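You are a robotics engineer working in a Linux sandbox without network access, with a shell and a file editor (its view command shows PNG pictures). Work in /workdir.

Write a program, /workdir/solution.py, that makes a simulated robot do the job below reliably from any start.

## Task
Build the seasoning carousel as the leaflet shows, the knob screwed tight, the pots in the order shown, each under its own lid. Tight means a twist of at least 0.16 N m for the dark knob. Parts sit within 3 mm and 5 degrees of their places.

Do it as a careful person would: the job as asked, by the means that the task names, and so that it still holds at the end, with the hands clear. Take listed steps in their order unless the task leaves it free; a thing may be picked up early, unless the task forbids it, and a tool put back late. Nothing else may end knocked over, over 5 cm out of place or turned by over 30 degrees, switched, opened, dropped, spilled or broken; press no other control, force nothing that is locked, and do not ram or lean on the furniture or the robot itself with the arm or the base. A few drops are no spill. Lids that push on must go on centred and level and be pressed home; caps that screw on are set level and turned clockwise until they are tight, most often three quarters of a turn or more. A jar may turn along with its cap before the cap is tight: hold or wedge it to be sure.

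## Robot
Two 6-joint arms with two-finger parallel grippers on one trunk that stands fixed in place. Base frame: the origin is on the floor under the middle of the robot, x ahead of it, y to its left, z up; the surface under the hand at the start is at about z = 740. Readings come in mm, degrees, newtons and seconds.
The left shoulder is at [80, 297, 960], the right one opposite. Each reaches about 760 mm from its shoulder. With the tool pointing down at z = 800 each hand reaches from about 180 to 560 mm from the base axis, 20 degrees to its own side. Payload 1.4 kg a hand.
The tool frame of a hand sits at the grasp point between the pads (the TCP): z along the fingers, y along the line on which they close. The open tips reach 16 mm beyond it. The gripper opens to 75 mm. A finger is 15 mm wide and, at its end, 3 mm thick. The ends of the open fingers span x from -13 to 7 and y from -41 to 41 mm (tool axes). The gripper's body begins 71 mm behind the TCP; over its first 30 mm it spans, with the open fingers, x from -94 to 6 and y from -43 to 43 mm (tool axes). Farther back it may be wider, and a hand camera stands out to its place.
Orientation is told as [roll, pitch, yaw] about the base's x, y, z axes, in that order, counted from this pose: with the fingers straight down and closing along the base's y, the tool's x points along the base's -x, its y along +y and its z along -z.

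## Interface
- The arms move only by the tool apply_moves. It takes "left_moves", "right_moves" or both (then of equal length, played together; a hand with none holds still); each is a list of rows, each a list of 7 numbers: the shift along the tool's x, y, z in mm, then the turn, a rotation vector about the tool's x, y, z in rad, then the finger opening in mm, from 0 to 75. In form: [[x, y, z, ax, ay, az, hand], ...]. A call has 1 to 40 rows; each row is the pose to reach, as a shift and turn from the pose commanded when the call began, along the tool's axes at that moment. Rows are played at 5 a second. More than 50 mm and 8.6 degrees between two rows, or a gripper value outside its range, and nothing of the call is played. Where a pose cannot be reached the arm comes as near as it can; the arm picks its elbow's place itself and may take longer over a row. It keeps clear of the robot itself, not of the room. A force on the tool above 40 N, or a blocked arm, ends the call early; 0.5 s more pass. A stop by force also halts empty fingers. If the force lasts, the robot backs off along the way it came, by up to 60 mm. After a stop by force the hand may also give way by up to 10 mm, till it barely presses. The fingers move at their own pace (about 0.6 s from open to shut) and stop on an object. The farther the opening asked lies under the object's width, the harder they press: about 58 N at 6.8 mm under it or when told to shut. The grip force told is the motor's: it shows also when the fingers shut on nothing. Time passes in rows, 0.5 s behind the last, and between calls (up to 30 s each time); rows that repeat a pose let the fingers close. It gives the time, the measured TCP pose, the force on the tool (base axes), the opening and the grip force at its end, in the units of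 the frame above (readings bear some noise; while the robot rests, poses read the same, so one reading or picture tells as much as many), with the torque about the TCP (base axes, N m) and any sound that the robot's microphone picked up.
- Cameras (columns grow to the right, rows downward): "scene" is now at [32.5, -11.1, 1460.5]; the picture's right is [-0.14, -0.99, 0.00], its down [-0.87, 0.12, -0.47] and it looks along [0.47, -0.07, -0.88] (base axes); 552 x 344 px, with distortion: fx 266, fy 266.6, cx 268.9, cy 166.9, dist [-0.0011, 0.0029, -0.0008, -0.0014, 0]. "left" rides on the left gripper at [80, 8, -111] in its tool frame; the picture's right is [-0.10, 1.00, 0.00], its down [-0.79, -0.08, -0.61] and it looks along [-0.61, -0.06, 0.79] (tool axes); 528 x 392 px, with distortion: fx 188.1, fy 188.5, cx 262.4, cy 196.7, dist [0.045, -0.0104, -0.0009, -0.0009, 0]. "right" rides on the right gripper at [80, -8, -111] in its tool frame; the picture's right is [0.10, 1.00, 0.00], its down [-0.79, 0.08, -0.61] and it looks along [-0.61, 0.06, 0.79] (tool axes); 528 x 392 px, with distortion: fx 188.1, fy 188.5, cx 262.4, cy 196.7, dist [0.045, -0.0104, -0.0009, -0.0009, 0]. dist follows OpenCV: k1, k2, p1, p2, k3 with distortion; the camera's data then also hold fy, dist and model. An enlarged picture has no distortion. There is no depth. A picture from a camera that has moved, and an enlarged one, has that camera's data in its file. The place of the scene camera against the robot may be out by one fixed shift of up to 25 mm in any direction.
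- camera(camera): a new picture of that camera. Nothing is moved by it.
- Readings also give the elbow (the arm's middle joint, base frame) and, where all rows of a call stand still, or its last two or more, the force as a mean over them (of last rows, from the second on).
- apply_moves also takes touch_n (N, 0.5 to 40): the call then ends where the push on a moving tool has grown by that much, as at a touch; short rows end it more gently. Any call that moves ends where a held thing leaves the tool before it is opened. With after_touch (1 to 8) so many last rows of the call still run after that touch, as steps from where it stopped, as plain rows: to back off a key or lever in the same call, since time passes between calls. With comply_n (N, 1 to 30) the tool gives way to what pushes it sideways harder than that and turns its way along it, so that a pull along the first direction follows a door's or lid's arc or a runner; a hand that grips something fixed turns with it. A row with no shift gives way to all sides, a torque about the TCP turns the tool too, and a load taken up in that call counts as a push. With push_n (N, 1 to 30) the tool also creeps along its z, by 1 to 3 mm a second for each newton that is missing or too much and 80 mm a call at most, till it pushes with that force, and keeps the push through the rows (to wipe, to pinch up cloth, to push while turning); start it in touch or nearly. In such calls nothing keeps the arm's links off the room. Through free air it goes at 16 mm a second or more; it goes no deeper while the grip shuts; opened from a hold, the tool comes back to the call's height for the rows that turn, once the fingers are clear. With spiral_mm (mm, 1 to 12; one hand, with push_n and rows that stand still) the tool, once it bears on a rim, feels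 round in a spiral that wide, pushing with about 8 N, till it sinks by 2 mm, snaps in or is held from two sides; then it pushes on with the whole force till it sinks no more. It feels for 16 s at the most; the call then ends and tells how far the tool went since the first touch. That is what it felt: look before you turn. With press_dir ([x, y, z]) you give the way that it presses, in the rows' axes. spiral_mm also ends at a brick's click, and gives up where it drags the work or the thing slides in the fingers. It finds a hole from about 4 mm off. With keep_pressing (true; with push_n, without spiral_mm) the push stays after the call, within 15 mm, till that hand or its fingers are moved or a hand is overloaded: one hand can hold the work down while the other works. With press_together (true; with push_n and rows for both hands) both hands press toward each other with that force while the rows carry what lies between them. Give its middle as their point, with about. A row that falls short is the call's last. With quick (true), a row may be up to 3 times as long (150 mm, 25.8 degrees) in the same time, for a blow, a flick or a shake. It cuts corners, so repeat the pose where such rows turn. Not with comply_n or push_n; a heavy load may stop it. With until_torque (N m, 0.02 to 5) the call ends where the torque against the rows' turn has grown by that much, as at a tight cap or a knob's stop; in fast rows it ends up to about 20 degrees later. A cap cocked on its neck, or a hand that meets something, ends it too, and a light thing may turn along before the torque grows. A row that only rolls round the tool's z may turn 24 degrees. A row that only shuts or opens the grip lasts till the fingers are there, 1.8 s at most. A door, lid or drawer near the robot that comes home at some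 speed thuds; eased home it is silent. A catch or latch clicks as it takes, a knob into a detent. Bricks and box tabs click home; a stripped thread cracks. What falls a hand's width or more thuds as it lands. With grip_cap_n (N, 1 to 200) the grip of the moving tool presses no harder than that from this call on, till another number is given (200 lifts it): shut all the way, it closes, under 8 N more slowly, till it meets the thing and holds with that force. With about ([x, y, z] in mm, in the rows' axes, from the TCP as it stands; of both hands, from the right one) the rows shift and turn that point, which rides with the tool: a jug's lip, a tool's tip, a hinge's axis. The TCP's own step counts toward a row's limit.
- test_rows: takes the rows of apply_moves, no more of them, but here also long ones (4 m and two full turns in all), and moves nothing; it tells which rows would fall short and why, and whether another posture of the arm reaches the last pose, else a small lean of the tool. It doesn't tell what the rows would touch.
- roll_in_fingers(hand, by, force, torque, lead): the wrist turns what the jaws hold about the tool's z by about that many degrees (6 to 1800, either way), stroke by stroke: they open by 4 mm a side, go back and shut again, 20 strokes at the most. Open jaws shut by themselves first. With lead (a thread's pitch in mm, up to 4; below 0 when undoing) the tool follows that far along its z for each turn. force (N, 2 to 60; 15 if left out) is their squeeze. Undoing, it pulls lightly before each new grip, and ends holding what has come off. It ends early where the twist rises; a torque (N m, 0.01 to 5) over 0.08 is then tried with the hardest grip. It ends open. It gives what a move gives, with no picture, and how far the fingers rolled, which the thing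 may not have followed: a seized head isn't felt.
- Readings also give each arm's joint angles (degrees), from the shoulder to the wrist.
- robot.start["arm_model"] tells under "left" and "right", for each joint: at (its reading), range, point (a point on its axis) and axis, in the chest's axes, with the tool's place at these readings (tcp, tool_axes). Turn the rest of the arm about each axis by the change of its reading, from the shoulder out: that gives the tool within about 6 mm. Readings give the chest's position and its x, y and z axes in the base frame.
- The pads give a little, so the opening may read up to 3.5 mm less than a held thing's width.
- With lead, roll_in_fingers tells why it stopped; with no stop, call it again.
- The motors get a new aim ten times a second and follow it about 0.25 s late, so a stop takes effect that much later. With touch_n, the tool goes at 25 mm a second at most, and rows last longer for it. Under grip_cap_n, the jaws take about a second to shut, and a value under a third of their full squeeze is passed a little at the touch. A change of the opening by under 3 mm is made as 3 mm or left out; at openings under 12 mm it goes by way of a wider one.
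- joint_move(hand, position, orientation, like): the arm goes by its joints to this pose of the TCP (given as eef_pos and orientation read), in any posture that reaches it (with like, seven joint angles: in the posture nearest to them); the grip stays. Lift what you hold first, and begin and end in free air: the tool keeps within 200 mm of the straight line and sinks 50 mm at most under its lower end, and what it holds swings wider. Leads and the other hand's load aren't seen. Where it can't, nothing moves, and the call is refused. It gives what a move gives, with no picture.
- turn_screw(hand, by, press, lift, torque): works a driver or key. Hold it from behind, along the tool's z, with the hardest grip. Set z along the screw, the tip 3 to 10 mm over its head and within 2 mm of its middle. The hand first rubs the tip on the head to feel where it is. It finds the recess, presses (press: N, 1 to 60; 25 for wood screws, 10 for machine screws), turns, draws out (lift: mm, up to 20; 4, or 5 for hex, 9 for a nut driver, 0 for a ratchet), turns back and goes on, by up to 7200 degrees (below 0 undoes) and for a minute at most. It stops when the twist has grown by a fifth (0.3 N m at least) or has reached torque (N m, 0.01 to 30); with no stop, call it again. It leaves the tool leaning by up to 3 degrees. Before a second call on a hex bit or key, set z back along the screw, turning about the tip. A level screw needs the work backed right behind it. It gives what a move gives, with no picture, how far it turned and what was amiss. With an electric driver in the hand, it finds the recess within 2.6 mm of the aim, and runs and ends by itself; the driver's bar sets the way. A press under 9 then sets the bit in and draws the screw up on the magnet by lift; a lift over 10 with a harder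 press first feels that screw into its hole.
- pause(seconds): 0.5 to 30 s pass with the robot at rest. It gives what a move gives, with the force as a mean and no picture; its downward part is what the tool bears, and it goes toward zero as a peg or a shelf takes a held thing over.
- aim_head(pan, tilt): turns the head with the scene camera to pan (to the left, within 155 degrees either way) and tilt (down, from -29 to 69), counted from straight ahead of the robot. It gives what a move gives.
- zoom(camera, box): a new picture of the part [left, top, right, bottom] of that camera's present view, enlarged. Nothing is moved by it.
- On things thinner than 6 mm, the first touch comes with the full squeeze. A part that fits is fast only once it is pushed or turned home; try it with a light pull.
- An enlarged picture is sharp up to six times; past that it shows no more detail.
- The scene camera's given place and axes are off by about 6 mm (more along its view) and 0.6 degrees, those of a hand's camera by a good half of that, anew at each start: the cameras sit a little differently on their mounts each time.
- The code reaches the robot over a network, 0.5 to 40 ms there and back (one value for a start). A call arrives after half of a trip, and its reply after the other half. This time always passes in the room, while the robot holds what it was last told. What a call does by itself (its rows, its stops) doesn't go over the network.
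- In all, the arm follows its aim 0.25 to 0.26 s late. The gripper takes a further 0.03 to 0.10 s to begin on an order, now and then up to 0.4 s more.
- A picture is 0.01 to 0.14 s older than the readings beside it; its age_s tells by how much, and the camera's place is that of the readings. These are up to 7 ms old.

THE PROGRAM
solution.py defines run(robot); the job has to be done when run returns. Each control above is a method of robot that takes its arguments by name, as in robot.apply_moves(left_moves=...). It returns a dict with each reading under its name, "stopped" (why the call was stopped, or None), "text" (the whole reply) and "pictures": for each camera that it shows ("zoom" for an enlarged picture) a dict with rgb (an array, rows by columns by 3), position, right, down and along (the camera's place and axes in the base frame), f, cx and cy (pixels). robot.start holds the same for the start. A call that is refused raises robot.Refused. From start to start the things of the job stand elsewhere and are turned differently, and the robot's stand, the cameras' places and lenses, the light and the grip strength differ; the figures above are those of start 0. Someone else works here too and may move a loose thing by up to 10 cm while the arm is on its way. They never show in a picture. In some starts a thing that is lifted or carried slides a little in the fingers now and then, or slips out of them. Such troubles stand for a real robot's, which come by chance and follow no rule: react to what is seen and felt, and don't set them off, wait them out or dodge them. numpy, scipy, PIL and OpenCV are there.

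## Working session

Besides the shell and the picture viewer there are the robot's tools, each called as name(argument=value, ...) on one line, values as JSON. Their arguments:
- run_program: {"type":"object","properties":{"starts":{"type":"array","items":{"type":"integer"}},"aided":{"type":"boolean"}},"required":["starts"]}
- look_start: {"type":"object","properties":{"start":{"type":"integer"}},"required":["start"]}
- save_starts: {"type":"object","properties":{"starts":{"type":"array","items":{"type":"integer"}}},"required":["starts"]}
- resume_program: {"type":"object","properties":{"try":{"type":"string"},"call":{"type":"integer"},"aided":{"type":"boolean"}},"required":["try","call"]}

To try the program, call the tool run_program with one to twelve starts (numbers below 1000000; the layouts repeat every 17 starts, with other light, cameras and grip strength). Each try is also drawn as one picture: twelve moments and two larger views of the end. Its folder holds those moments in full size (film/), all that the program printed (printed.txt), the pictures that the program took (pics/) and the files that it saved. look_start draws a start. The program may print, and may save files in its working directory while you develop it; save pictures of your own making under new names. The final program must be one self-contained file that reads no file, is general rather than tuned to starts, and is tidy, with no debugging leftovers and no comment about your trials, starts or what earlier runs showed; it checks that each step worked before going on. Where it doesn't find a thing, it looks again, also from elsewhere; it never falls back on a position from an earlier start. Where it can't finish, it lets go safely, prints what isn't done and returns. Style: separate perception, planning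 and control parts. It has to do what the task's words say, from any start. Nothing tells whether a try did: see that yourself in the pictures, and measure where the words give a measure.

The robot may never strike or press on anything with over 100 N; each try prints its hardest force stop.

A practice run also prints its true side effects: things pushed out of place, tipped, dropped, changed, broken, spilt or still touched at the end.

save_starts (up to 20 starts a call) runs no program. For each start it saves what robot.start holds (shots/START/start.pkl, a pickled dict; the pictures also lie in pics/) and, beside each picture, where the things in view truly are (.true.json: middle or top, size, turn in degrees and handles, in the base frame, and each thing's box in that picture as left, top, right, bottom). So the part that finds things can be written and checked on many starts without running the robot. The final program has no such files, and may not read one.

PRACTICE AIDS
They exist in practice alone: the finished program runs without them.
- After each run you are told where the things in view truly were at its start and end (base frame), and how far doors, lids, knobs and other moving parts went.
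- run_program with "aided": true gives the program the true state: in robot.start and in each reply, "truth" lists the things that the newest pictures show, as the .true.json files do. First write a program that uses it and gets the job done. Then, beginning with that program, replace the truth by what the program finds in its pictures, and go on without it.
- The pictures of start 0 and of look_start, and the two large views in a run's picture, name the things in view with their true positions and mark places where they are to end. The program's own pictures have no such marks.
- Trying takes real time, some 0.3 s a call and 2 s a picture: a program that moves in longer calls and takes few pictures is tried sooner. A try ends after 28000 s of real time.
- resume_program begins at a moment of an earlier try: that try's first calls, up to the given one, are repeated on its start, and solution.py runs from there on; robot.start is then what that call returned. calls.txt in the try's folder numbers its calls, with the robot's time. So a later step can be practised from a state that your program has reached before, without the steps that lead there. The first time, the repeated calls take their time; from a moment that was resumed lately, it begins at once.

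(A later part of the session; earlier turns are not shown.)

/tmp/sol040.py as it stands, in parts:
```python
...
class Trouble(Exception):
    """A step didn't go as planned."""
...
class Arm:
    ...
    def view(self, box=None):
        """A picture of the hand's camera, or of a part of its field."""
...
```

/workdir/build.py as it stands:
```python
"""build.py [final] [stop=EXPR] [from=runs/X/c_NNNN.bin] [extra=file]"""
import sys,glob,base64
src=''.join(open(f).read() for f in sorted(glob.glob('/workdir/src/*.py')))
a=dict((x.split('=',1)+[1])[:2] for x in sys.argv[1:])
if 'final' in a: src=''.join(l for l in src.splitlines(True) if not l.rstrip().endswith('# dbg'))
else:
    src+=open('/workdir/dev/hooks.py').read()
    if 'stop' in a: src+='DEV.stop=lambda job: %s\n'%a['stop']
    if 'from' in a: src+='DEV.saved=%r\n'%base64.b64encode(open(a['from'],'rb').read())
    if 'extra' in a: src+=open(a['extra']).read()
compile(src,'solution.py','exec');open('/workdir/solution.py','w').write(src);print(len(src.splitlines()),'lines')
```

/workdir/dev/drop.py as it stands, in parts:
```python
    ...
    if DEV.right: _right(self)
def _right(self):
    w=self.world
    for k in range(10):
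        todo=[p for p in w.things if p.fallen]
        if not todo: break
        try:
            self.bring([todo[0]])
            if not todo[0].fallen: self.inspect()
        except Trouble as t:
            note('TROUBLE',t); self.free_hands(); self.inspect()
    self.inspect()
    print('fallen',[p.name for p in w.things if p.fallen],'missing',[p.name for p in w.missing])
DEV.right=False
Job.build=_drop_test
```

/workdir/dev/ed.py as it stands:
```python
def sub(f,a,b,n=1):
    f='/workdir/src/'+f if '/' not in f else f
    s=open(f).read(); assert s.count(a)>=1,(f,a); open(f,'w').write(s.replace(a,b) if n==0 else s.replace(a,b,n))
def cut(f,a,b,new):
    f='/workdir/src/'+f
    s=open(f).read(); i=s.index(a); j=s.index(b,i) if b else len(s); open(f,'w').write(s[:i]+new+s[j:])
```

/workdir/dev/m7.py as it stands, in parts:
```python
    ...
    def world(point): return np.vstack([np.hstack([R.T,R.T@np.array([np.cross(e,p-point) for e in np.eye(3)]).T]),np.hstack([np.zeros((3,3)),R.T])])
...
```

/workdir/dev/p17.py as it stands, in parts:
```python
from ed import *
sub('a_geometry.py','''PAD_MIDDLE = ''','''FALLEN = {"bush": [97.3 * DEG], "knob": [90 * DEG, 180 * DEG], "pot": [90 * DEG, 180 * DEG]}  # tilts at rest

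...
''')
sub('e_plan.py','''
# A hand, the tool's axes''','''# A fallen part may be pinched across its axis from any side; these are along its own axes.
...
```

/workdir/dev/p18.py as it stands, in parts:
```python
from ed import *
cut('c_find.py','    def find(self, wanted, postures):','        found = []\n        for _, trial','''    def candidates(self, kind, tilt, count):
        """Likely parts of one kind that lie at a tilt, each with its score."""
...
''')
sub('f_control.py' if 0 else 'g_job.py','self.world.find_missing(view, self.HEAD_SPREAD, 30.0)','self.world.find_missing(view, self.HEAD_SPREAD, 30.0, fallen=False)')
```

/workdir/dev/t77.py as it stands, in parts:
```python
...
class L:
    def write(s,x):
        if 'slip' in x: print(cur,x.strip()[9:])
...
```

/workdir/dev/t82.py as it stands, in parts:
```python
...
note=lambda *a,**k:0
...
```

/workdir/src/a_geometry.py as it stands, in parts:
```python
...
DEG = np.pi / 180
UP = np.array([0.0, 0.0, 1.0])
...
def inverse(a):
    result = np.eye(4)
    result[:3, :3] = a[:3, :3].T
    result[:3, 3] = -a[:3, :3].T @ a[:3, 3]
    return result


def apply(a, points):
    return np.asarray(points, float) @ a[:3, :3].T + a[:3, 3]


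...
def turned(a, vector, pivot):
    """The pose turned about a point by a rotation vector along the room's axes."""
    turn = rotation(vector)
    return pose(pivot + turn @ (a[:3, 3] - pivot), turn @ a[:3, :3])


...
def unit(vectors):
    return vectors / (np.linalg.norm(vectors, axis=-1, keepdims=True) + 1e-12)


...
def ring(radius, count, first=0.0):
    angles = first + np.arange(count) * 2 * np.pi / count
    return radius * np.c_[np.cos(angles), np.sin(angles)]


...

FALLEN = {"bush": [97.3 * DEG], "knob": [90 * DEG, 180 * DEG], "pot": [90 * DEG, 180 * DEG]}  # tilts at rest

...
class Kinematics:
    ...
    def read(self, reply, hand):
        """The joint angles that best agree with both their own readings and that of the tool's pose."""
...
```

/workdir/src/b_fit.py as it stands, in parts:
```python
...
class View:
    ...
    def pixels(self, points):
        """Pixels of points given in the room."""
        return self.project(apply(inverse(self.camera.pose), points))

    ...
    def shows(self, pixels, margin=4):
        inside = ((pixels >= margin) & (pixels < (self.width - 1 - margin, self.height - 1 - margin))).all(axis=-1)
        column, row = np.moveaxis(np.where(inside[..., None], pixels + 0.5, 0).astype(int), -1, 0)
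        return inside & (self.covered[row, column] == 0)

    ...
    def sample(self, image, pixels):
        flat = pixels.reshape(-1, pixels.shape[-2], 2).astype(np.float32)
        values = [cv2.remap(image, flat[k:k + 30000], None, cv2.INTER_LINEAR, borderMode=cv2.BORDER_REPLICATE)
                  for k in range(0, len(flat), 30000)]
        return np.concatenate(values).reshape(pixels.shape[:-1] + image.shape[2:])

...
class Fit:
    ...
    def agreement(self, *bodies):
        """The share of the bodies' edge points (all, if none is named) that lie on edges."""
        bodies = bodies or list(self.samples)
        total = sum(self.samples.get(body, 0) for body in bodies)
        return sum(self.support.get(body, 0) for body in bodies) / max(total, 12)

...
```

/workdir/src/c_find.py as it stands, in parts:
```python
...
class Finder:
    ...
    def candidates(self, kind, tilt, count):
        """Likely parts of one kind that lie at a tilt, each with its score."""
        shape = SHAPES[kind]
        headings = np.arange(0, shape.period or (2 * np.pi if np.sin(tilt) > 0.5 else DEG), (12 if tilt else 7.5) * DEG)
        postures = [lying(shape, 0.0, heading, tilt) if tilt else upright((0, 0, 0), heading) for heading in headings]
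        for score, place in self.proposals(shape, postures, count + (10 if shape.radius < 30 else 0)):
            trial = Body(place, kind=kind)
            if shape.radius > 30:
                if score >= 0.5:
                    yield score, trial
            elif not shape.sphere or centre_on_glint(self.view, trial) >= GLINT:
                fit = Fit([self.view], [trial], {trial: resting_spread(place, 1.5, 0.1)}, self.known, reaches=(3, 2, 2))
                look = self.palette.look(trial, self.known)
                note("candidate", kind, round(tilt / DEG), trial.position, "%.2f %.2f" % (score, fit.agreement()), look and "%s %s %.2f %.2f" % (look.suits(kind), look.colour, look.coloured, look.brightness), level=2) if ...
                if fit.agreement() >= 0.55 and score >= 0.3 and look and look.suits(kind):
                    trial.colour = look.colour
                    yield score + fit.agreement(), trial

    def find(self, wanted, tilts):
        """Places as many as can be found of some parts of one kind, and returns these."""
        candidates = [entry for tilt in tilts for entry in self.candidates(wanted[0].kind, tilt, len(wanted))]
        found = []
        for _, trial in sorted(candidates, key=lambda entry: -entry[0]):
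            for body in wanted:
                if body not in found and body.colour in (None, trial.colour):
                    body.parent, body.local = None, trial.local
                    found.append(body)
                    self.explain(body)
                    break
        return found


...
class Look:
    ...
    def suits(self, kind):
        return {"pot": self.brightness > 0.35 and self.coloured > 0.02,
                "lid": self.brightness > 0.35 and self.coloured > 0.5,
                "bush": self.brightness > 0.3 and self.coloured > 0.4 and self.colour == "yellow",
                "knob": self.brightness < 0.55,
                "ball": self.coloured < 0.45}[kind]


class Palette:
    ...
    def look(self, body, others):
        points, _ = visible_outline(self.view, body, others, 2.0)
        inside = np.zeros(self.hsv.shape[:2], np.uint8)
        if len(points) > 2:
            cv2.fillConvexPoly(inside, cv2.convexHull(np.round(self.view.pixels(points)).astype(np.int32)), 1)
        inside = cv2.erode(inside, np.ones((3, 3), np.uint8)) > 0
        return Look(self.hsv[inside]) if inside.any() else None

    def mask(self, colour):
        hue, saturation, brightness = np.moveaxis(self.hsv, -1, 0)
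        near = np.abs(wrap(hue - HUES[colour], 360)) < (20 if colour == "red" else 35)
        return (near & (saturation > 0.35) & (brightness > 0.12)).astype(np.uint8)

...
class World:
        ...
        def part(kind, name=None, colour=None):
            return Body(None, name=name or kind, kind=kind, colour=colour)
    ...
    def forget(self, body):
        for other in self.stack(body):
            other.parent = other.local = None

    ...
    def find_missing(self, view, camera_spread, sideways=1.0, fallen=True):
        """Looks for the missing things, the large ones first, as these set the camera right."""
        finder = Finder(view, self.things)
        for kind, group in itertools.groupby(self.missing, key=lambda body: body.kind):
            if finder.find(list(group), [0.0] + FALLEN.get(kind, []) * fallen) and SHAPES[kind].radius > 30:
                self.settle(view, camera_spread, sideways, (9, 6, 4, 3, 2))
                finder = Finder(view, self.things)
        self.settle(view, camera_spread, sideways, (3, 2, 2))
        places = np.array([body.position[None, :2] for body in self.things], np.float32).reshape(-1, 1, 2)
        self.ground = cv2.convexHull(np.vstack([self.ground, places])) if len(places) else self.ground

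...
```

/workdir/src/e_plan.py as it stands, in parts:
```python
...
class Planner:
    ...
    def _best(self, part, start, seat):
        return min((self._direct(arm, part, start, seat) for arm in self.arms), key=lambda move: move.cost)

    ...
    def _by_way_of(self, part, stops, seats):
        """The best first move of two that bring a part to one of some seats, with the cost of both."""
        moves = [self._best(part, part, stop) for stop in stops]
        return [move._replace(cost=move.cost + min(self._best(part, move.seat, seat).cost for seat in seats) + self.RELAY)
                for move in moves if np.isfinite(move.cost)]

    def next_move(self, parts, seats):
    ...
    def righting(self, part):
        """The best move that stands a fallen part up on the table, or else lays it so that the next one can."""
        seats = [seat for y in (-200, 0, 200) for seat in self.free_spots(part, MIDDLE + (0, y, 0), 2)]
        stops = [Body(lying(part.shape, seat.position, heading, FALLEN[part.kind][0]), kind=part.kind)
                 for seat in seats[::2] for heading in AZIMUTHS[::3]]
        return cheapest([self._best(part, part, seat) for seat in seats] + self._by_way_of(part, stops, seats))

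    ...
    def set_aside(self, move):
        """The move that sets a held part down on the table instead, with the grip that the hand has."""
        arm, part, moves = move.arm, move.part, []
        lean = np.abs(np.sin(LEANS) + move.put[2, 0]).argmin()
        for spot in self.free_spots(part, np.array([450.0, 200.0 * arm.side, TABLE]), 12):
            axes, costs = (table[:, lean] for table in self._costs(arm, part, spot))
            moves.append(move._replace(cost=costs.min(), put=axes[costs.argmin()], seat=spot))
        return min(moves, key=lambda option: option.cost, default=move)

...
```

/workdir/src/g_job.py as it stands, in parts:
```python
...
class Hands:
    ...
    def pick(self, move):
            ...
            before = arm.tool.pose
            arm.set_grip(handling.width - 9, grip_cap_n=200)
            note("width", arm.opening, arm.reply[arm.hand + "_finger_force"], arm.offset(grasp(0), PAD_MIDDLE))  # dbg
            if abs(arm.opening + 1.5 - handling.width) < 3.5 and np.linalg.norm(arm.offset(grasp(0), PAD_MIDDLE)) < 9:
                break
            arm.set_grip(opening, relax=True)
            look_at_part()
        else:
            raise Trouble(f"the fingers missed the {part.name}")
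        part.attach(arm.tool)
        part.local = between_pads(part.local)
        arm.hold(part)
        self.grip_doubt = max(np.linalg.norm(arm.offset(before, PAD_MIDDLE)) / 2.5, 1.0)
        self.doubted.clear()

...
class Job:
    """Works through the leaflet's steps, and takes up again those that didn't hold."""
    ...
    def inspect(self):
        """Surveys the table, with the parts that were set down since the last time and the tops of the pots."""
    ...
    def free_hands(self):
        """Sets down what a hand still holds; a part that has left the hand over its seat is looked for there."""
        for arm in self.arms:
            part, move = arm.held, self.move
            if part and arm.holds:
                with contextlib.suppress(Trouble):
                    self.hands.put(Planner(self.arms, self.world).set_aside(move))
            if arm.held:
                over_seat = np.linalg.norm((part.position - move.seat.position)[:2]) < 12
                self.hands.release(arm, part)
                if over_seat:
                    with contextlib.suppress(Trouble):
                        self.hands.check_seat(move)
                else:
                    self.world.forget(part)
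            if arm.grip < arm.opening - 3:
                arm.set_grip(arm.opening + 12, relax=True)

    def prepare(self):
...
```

```bash
cd /workdir/dev && cat > p19.py <<'EOF'
from ed import *
sub('a_geometry.py','''FALLEN = {"bush": [97.3 * DEG], "knob": [90 * DEG, 180 * DEG], "pot": [90 * DEG, 180 * DEG]}  # tilts at rest''',
'''FALLEN = {"bush": 97.3 * DEG, "knob": 90 * DEG, "pot": 90 * DEG}  # the tilts at which these lie on their sides''')
sub('c_find.py','''        headings = np.arange(0, shape.period or (2 * np.pi if np.sin(tilt) > 0.5 else DEG), (12 if tilt else 7.5) * DEG)
''','''        headings = np.arange(0, 360, 12) * DEG if tilt else np.arange(0, shape.period or DEG, 7.5 * DEG)
''')
sub('c_find.py','''                if fit.agreement() >= 0.55 and score >= 0.3 and look and look.suits(kind):
                    trial.colour = look.colour
''','''                if fit.agreement() >= 0.55 and score >= (0.5 if tilt else 0.3) and look and look.suits(kind):
                    trial.colour = look.colour
                    if tilt and self.palette.end_for_end(trial):
                        trial.local = turned(trial.local, np.pi * UP, apply(trial.local, UP * shape.height / 2))
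''')
sub('c_find.py','''    def find(self, wanted, tilts):
        """Places as many as can be found of some parts of one kind, and returns these."""
        candidates = [entry for tilt in tilts for entry in self.candidates(wanted[0].kind, tilt, len(wanted))]
''','''    def find(self, wanted, fallen):
        """Places as many as can be found of some parts of one kind, which may have fallen over; returns these."""
        kind = wanted[0].kind
        tilts = [0.0, FALLEN[kind]] if fallen and kind in FALLEN else [0.0]
        candidates = [entry for tilt in tilts for entry in self.candidates(kind, tilt, len(wanted))]
''')
sub('c_find.py','''finder.find(list(group), [0.0] + FALLEN.get(kind, []) * fallen)''','''finder.find(list(group), fallen)''')
sub('c_find.py','''    def mask(self, colour):
''','''    def end_for_end(self, part):
        """Whether a lying pot or knob points the other way than is thought, by the colour of the end that shows.

        A pot is grey inside and tinted at its foot, and the knob has a brass disc on its top.
        """
        shape, eye = part.shape, apply(inverse(part.pose), self.view.camera.position)
        facing = unit(eye - UP * shape.height / 2)[2]
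        end = np.c_[ring(0.35 * shape.radius, 12), np.full(12, shape.height * (facing > 0))]
        _, saturation, brightness = np.median(self.view.sample(self.hsv, self.view.pixels(apply(part.pose, end))), axis=0)
        top = saturation < 0.18 if part.kind == "pot" else saturation > 0.45 and brightness > 0.35
        note("end", part.kind, "%.2f %.2f %.2f" % (facing, saturation, brightness))  # dbg
        return part.kind != "bush" and abs(facing) > 0.12 and top != (facing > 0)

    def mask(self, colour):
''')
sub('e_plan.py','FALLEN[part.kind][0]','FALLEN[part.kind]')
sub('e_plan.py','''        moves = [self._best(part, part, stop) for stop in stops]
        return [move._replace(cost=move.cost + min(self._best(part, move.seat, seat).cost for seat in seats) + self.RELAY)
                for move in moves if np.isfinite(move.cost)]
''','''        def onward(stop):
            return min((self._best(part, stop, seat).cost for seat in seats), default=np.inf) + self.RELAY
        moves = [self._best(part, part, stop) for stop in stops]
        return [move._replace(cost=move.cost + onward(move.seat)) for move in moves if np.isfinite(move.cost)]
''')
sub('e_plan.py','''        arm, part, moves = move.arm, move.part, []
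        lean''','''        arm, part, moves = move.arm, move.part, []
        if move.seat.parent is None:
            return move
        lean''')
sub('g_job.py','''        else:
            raise Trouble(f"the fingers missed the {part.name}")
''','''        else:
            self.world.forget(part)
            raise Trouble(f"the fingers missed the {part.name}")
''')
EOF
python p19.py && cd .. && sed -i 's/^DEV.right=False/DEV.right=True/' dev/drop.py && python build.py extra=dev/drop.py && cat dev/t82.py && for r in runs/042*; do grep -v '^#' $r/log.txt | grep -E 'DROP|survey' | tail -4; ls $r/c_*; done
```

```text
2506 lines
from hk import *
import random
rng=np.random.default_rng(int(sys.argv[1]))
runs=sorted(glob.glob('/workdir/runs/039_start*'))
note=lambda *a,**k:0
def desc(m):
    j=[m.arm.model.joints(t)[0] for t in (picking_pose(m.part,m.pick),turning_grasps(m.seat,m.put))]
    return '%s cost %.1f pick %s put %s %s %s'%(m.arm.hand,m.cost,np.round(j[0][2:]/DEG),np.round(j[1][2:]/DEG),'lie' if m.seat.fallen else 'UP',m.seat.position[:2].round())
for run in runs:
    f=sorted(glob.glob(run+'/c_*.bin'))[0]
    for kind,tilt in (('bush',0),('pot',0),('knob',0),('pot',1)):
        job,_=unpack(open(f,'rb').read()); w=job.world
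        part={'bush':w.bush,'pot':w.pots['red'],'knob':w.knob}[kind]
        while True:
            p=part.position+np.r_[rng.normal(0,45,2),0]
            if min(np.linalg.norm((p-b.position)[:2])-b.shape.radius for b in w.things if b is not part)>28: break
        part.local=lying(part.shape,p,rng.uniform(-3.14,3.14),FALLEN[kind][tilt])
        t=time.process_time();out=[]
        d=min(np.linalg.norm((p-a.kinematics.points[0])[:2]) for a in job.arms)
        for k in range(3):
            m=Planner(job.arms,w).righting(part)
            if not m: out.append('NONE');break
            out.append(desc(m)); part.local=m.seat.pose
            if not part.fallen: break
        print(run[-3:],kind,tilt,'d %.0f'%d,' | '.join(out),'%.0fs'%(time.process_time()-t),flush=True)
 133  246.8 survey, lost ['yellow pot'] missing []
 157  300.0 survey, lost ['blue lid'] missing []
 181  327.7 survey, lost ['green lid'] missing ['green lid']
 181  327.7 DROPPED [('bush', 97), ('knob', 90), ('red pot', 180), ('yellow pot', 90), ('blue lid', 0), ('green lid', None)]
runs/042_start17/c_0181.bin
 128  248.6 survey, lost ['yellow pot'] missing []
 152  301.4 survey, lost ['blue lid'] missing []
 175  326.9 survey, lost ['green lid'] missing []
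 175  326.9 DROPPED [('bush', 0), ('knob', 90), ('red pot', 90), ('yellow pot', 0), ('blue lid', 0), ('green lid', 0)]
runs/042_start19/c_0175.bin
 128  233.6 survey, lost ['yellow pot'] missing []
 151  285.6 survey, lost ['blue lid'] missing ['blue lid']
 177  313.7 survey, lost ['green lid', 'blue lid'] missing ['blue lid']
 177  313.7 DROPPED [('bush', 97), ('knob', 180), ('red pot', 0), ('yellow pot', 0), ('blue lid', None), ('green lid', 0)]
runs/042_start21/c_0177.bin
 137  246.5 survey, lost ['yellow pot'] missing []
 162  300.4 survey, lost ['blue lid'] missing []
 186  323.2 survey, lost ['green lid'] missing []
 186  323.2 DROPPED [('bush', 97), ('knob', 180), ('red pot', 90), ('yellow pot', 0), ('blue lid', 0), ('green lid', 0)]
runs/042_start25/c_0186.bin
```

```bash
cd /workdir/dev && python - <<'EOF'
from ed import *
sub('e_plan.py','''        if move.seat.parent is None:
            return move
''','''        if part.fallen or move.seat.fallen:
            return move
''')
s=open('drop.py').read()
r=s[s.index('def _right'):s.index('DEV.right=')]
open('right.py','w').write(r+'''def _b(self):
    for p in self.world.things:
        if p.fallen: self.world.forget(p)
    self.inspect(); _right(self)
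Job.build=_b
''')
EOF
cd .. && python build.py extra=dev/right.py from=runs/042_start17/c_0181.bin; tail -3 runs/042_start17/calls.txt
```

```text
2488 lines
179 327.8 s zoom
180 327.9 s zoom
181 327.9 s zoom
```

resume_program(try="042_start17", call=181)

```text
start 17: the program ran to its end; ended at 548 s after 147 calls; force stops 0; side effects: none; picture: runs/043_start17/film.png
truly, at the start (base frame, mm): brass bush middle [649.0, 313.0, 766.0], turned 97.0 degrees; ball cage middle [687.0, 116.0, 752.0], turned -175.0 degrees; steel ball middle [270.0, 158.0, 750.0], turned -161.0 degrees; steel ball middle [683.0, 376.0, 750.0], turned -155.0 degrees; steel ball middle [584.0, 346.0, 750.0], turned 148.0 degrees; steel ball middle [468.0, 199.0, 750.0], turned 146.0 degrees; steel ball middle [268.0, 98.0, 750.0], turned 15.0 degrees; steel ball middle [355.0, 279.0, 750.0], turned -37.0 degrees; steel ball middle [706.0, 235.0, 750.0], turned -61.0 degrees; steel ball middle [369.0, 353.0, 750.0], turned 160.0 degrees; gold platter middle [690.0, -117.0, 756.0], turned -91.0 degrees; red pot middle [680.0, -305.0, 761.0], turned 14.0 degrees; red lid middle [328.0, 87.0, 754.0], turned -171.0 degrees; green pot middle [346.0, -323.0, 761.0], turned 180.0 degrees; green lid middle [296.0, -18.0, 754.0], turned -50.0 degrees; blue pot middle [414.0, -396.0, 761.0], turned 59.0 degrees
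truly, at the end (base frame, mm): brass bush middle [320.0, -189.0, 766.0], turned 75.0 degrees; ball cage middle [687.0, 116.0, 752.0], turned -175.0 degrees; steel ball middle [270.0, 158.0, 750.0], turned -161.0 degrees; steel ball middle [683.0, 376.0, 750.0], turned -155.0 degrees; steel ball middle [584.0, 346.0, 750.0], turned 148.0 degrees; steel ball middle [458.0, 163.0, 750.0], turned -140.0 degrees; steel ball middle [268.0, 98.0, 750.0], turned 15.0 degrees; steel ball middle [355.0, 279.0, 750.0], turned -37.0 degrees; steel ball middle [706.0, 235.0, 750.0], turned -61.0 degrees; steel ball middle [369.0, 353.0, 750.0], turned 160.0 degrees; gold platter middle [690.0, -117.0, 756.0], turned -91.0 degrees; red pot middle [367.0, -276.0, 761.0], turned 15.0 degrees; red lid middle [328.0, 87.0, 754.0], turned -171.0 degrees; green pot middle [346.0, -323.0, 761.0], turned 180.0 degrees; green lid middle [613.0, -362.0, 755.0], turned -91.0 degrees; blue pot middle [414.0, -396.0, 761.0], turned 59.0 degrees
fallen [] missing ['green lid']
calls 328 pics 80 cpu 118
```

```bash
cd /workdir && grep -v '^#' runs/043_start17/log.txt | grep -vE 'look |SOUND' | cut -c1-200 | head -80; grep SOUND runs/043_start17/log.txt | cut -c1-200
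```

```text
 191  327.9 loose ball 4 0.55
 191  327.9 end pot -0.55 0.53 0.65
 191  327.9 end pot 0.55 0.53 0.65
 191  327.9 end pot -0.52 0.59 0.61
 191  327.9 end bush -0.58 0.76 0.28
 191  327.9 end knob 0.34 0.64 0.68
 191  327.9 end knob -0.35 0.58 0.20
 191  327.9 survey, lost ['red pot', 'yellow pot', 'green lid', 'bush', 'knob'] missing ['green lid']
 191  327.9 MOVE yellow pot right cost 5.5 -2/15 90/15 [ 490.54 -193.83  762.4 ] -> [342.4 -66.  762.4]
 201  369.9 grasp off [ 1.37 -0.36  0.27]
 202  371.1 width 45.2 53.0 [ 1.37 -0.35  0.19]
 204  376.2 align 24 [-0.72 -2.37  1.13] tilt 92.5
 206  379.4 lower to -2.0: 0.3 [-1.19  1.2 ] [-0.6, -0.6, 4.5]
 210  382.8 MOVE yellow pot left cost 2.2 -88/54 51/-36 [341.21 -65.13 762.4 ] -> [312.4 210.  740. ]
 221  408.0 grasp off [-0.01  0.16 -1.88]
 222  409.1 width 44.9 51.7 [-0.69  0.94 -2.61]
 224  416.3 align 24 [-0.66  2.31 -3.33] tilt 0.4
 227  420.8 lower to -2.0: -0.1 [ 1.89 -0.75] [-3.0, -0.6, 3.1]
 242  427.9 loose ball 4 0.00
 242  427.9 survey, lost ['green lid'] missing ['green lid']
 242  427.9 MOVE bush left cost 6.2 -20/23 -90/23 [561.06 195.21 756.53] -> [336.    10.79 756.53]
 251  447.8 grasp off [ 0.89 -0.94 -0.07]
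 252  448.9 width 18.8 46.0 [ 0.8  -0.87 -0.35]
 254  453.2 align 24 [-0.02  3.04 -0.65] tilt 97.2
 256  456.4 lower to -2.0: -0.2 [-0.16 -0.42] [1.0, 0.7, 3.9]
 260  459.8 MOVE bush right cost 2.8 93/49 103/-48 [326.    10.52 756.53] -> [ 321. -195.  740.]
 270  486.2 grasp off [-0.39  0.16  0.34]
 271  487.3 width 19.1 46.2 [ 0.14  0.54 -0.04]
 273  492.9 align 24 [-2.78  1.04 -2.98] tilt 0.3
 275  496.0 lower to -2.0: 1.1 [-1.74 -2.53] [-2.0, -3.0, 2.8]
 290  505.8 loose ball 4 0.00
 290  505.8 survey, lost ['green lid'] missing ['green lid']
 290  505.8 MOVE knob left cost 2.6 -27/48 -97/-42 [480.82 185.89 754.5 ] -> [334.5 150.  740. ]
 298  524.5 grasp off [ 0.13 -0.02 -0.81]
 299  525.6 width 28.4 49.5 [ 0.49  0.26 -0.54]
 301  531.4 align 24 [-2.68  1.28 -2.24] tilt 2.5
 303  534.5 lower to -2.0: 0.0 [-1.85 -0.19] [-2.2, 5.0, 2.7]
 318  544.1 loose ball 4 0.00
 318  544.1 survey, lost ['green lid', 'ball 4'] missing ['green lid']
 328  544.1 loose
 328  544.1 survey, lost ['green lid'] missing ['green lid']
```

View /workdir/runs/043_start17/film.png

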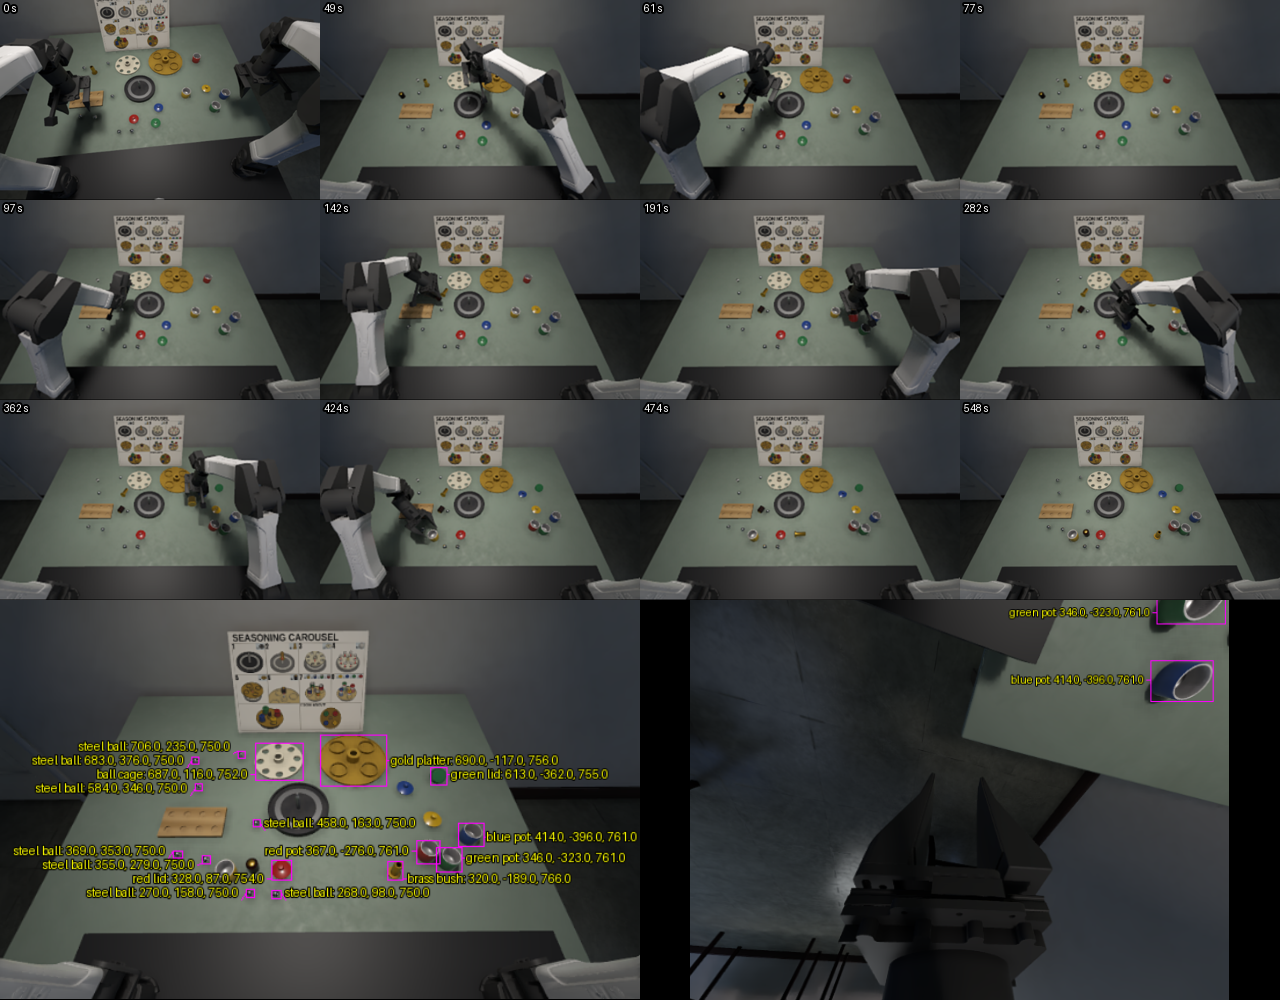

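```bash
cd /workdir && python build.py extra=dev/right.py from=runs/042_start25/c_0186.bin
```

```text
2488 lines
```

resume_program(try="042_start25", call=186)

```text
start 25: the program ran to its end; ended at 456 s after 100 calls; force stops 0; side effects: none; picture: runs/044_start25/film.png
truly, at the start (base frame, mm): brass bush middle [714.0, 249.0, 766.0], turned 15.0 degrees; ball cage middle [694.0, 115.0, 752.0], turned -78.0 degrees; steel ball middle [266.0, 287.0, 750.0], turned 165.0 degrees; steel ball middle [558.0, 172.0, 750.0], turned 61.0 degrees; steel ball middle [354.0, 54.0, 750.0], turned -172.0 degrees; steel ball middle [359.0, -126.0, 750.0], turned 163.0 degrees; steel ball middle [538.0, 342.0, 750.0], turned -125.0 degrees; steel ball middle [612.0, 295.0, 750.0], turned 159.0 degrees; steel ball middle [442.0, 286.0, 756.0], turned 104.0 degrees; steel ball middle [542.0, 289.0, 750.0], turned 46.0 degrees; gold platter middle [685.0, -150.0, 756.0], turned -90.0 degrees; red pot middle [529.0, -237.0, 761.0], turned -89.0 degrees; red lid middle [494.0, -312.0, 754.0], turned 96.0 degrees; green pot middle [463.0, -147.0, 761.0], turned 162.0 degrees; green lid middle [488.0, -440.0, 754.0], turned -160.0 degrees; blue pot middle [213.0, -127.0, 761.0], turned -65.0 degrees
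truly, at the end (base frame, mm): brass bush middle [295.0, -166.0, 766.0], turned -46.0 degrees; ball cage middle [694.0, 115.0, 752.0], turned -78.0 degrees; steel ball middle [266.0, 287.0, 750.0], turned 165.0 degrees; steel ball middle [558.0, 172.0, 750.0], turned 61.0 degrees; steel ball middle [354.0, 54.0, 750.0], turned -172.0 degrees; steel ball middle [359.0, -126.0, 750.0], turned 163.0 degrees; steel ball middle [538.0, 342.0, 750.0], turned -125.0 degrees; steel ball middle [612.0, 295.0, 750.0], turned 159.0 degrees; steel ball middle [442.0, 286.0, 756.0], turned 104.0 degrees; steel ball middle [542.0, 289.0, 750.0], turned 46.0 degrees; gold platter middle [685.0, -150.0, 756.0], turned -90.0 degrees; red pot middle [392.0, -334.0, 761.0], turned 173.0 degrees; red lid middle [494.0, -312.0, 754.0], turned 96.0 degrees; green pot middle [463.0, -147.0, 761.0], turned 162.0 degrees; green lid middle [482.0, -418.0, 754.0], turned -158.0 degrees; blue pot middle [213.0, -127.0, 761.0], turned -65.0 degrees
fallen [] missing []
calls 286 pics 59 cpu 84
```

```bash
cd /workdir && grep -v '^#' runs/044_start25/log.txt | grep -vE 'look ' | cut -c1-200 | head -60; python build.py extra=dev/right.py from=runs/042_start19/c_0175.bin
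```

```text
 196  323.3 loose
 196  323.3 end pot -0.20 0.12 0.34
 196  323.3 end pot 0.21 0.13 0.33
 196  323.3 end bush -0.58 0.70 0.24
 196  323.3 survey, lost ['red pot', 'bush', 'knob'] missing []
 196  323.3 MOVE red pot right cost 4.9 27/39 -94/-48 [ 389.69 -262.08  762.4 ] -> [ 402.4 -330.   740. ]
 204  362.6 grasp off [-0.98  0.62 -0.7 ]
 205  363.7 width 45.6 56.3 [-1.05  0.79 -0.7 ]
 207  370.1 align 24 [-0.39 -0.8  -3.6 ] tilt 0.5
 209  372.9 lower to -2.0: 2.0 [ 3.5  -0.37] [-2.8, 1.8, 3.5]
 224  379.8 loose
 224  379.8 survey, lost [] missing []
 224  379.8 MOVE bush left cost 6.1 -22/17 -90/17 [549.73 147.65 756.53] -> [306.   175.79 756.53]
 236  400.9 grasp off [-1.58 -0.42  0.42]
 237  402.0 width 18.9 45.0 [-1.2  -0.29  0.59]
 239  406.4 align 24 [-1.58  0.51  1.85] tilt 97.0
 241  409.5 lower to -2.0: -0.3 [ 1.96 -0.48] [-0.7, 0.6, 5.0]
 245  412.9 MOVE bush left cost 2.7 -91/-34 -61/63 [307.3  174.15 756.53] -> [ 306. -165.  740.]
 254  431.4 grasp off [-0.25  0.88 -0.63]
 255  432.7 width 18.9 45.7 [ 0.17  0.18 -1.39]
 257  438.3 align 24 [ 0.89 -5.74  3.59] tilt 1.3
 259  440.0 align 13 [-0.1  -1.15  2.63] tilt 0.3
 261  443.1 lower to -2.0: -0.3 [ 1.54 -0.62] [-0.4, 3.6, 3.2]
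 276  453.1 loose
 276  453.1 survey, lost [] missing []
 286  453.1 loose
 286  453.1 survey, lost [] missing []
2488 lines
```

resume_program(try="042_start19", call=175)

```text
start 19: the program ran to its end; ended at 471 s after 100 calls; force stops 0; side effects: none; picture: runs/045_start19/film.png
truly, at the start (base frame, mm): brass bush middle [392.0, 20.0, 766.0], turned 109.0 degrees; ball cage middle [687.0, 155.0, 752.0], turned 18.0 degrees; steel ball middle [352.0, 83.0, 750.0], turned -128.0 degrees; steel ball middle [358.0, 231.0, 750.0], turned -20.0 degrees; steel ball middle [457.0, 107.0, 750.0], turned 94.0 degrees; steel ball middle [548.0, 117.0, 750.0], turned 70.0 degrees; steel ball middle [401.0, 229.0, 750.0], turned 18.0 degrees; steel ball middle [449.0, 415.0, 750.0], turned 44.0 degrees; steel ball middle [481.0, 348.0, 750.0], turned 88.0 degrees; gold platter middle [740.0, -167.0, 756.0], turned -89.0 degrees; red pot middle [600.0, -344.0, 761.0], turned -26.0 degrees; red lid middle [425.0, -205.0, 754.0], turned 74.0 degrees; green pot middle [698.0, -484.0, 761.0], turned 169.0 degrees; green lid middle [546.0, -542.0, 754.0], turned -152.0 degrees; blue pot middle [340.0, -307.0, 761.0], turned 3.0 degrees; blue lid middle [492.0, -333.0, 754.0], turned -65.0 degrees
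truly, at the end (base frame, mm): brass bush middle [383.0, 40.0, 766.0], turned 104.0 degrees; ball cage middle [687.0, 155.0, 752.0], turned 18.0 degrees; steel ball middle [352.0, 83.0, 750.0], turned -128.0 degrees; steel ball middle [358.0, 231.0, 750.0], turned -20.0 degrees; steel ball middle [457.0, 107.0, 750.0], turned 94.0 degrees; steel ball middle [548.0, 117.0, 750.0], turned 70.0 degrees; steel ball middle [401.0, 229.0, 750.0], turned 18.0 degrees; steel ball middle [449.0, 415.0, 750.0], turned 44.0 degrees; steel ball middle [481.0, 348.0, 750.0], turned 88.0 degrees; steel ball middle [614.0, 295.0, 750.0], turned -29.0 degrees; gold platter middle [740.0, -167.0, 756.0], turned -89.0 degrees; red pot middle [405.0, -25.0, 761.0], turned -42.0 degrees; red lid middle [425.0, -205.0, 754.0], turned 74.0 degrees; green pot middle [698.0, -484.0, 761.0], turned 169.0 degrees; green lid middle [481.0, -378.0, 754.0], turned -114.0 degrees; blue pot middle [340.0, -307.0, 761.0], turned 3.0 degrees
fallen [] missing []
calls 275 pics 59 cpu 96
```

```bash
cd /workdir && grep -v '^#' runs/045_start19/log.txt | grep -vE 'look ' | cut -c1-200 | head -60; python build.py
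```

```text
 185  327.4 loose
 185  327.4 end pot -0.45 0.25 0.53
 185  327.4 end pot 0.44 0.24 0.53
 185  327.4 end knob -0.37 0.59 0.20
 185  327.4 end knob 0.35 0.65 0.54
 185  327.4 survey, lost ['red pot', 'knob'] missing []
 185  327.4 MOVE red pot right cost 5.5 15/27 60/27 [ 425.25 -118.27  762.4 ] -> [361.9  131.81 762.4 ]
 195  370.1 grasp off [-0.2  -0.09 -2.06]
 196  371.2 width 44.4 48.1 [ 0.7   0.12 -1.94]
 198  375.1 align 24 [ 1.33 -0.81 -2.27] tilt 89.2
 200  378.5 lower to -2.0: 0.8 [ 0.23 -0.93] [2.2, 3.1, 3.3]
 204  382.0 MOVE red pot left cost 2.2 58/-33 -51/57 [364.44 131.6  762.4 ] -> [402.4 -30.  740. ]
 215  407.8 grasp off [ 0.94 -0.33  0.68]
 216  408.9 width 45.0 49.0 [-0.09 -0.34  0.34]
 218  415.7 align 24 [ 2.94 -3.11  1.13] tilt 2.5
 220  417.6 align 13 [ 0.6  -0.   -1.67] tilt 1.3
 222  420.7 lower to -2.0: 0.5 [-0.16 -0.24] [1.3, 1.0, 3.0]
 237  430.2 loose
 237  430.2 survey, lost [] missing []
 237  430.2 MOVE knob left cost 3.6 -6/48 75/-42 [399.77 359.19 754.5 ] -> [379.5 285.  740. ]
 245  450.2 grasp off [-0.85 -0.44 -0.27]
 246  451.4 width 28.5 47.0 [-0.69 -0.52 -0.09]
 248  457.6 align 24 [-0.55 -3.41 -1.5 ] tilt 2.7
 250  460.9 lower to -2.0: -1.9 [-3.21 -0.3 ] [-2.6, -1.6, 1.9]
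 265  468.2 loose
 265  468.2 survey, lost [] missing []
 275  468.2 loose
 275  468.2 survey, lost [] missing []
2470 lines
```

```bash
cd /workdir && python - <<'EOF'
import cv2,glob,numpy as np
ims=[]
for r in ('044_start25','045_start19'):
    f=sorted(glob.glob('runs/%s/o_*s.jpg'%r))[-1]; im=cv2.imread(f); print(im.shape)
    h,w=im.shape[:2]
    ims.append(cv2.resize(im[int(h*.35):int(h*.95),int(w*.2):int(w*.8)],(1100,550)))
cv2.imwrite('pics/a.png',np.vstack(ims))
EOF
```

```text
(1037, 2125, 3)
(1037, 2049, 3)
```

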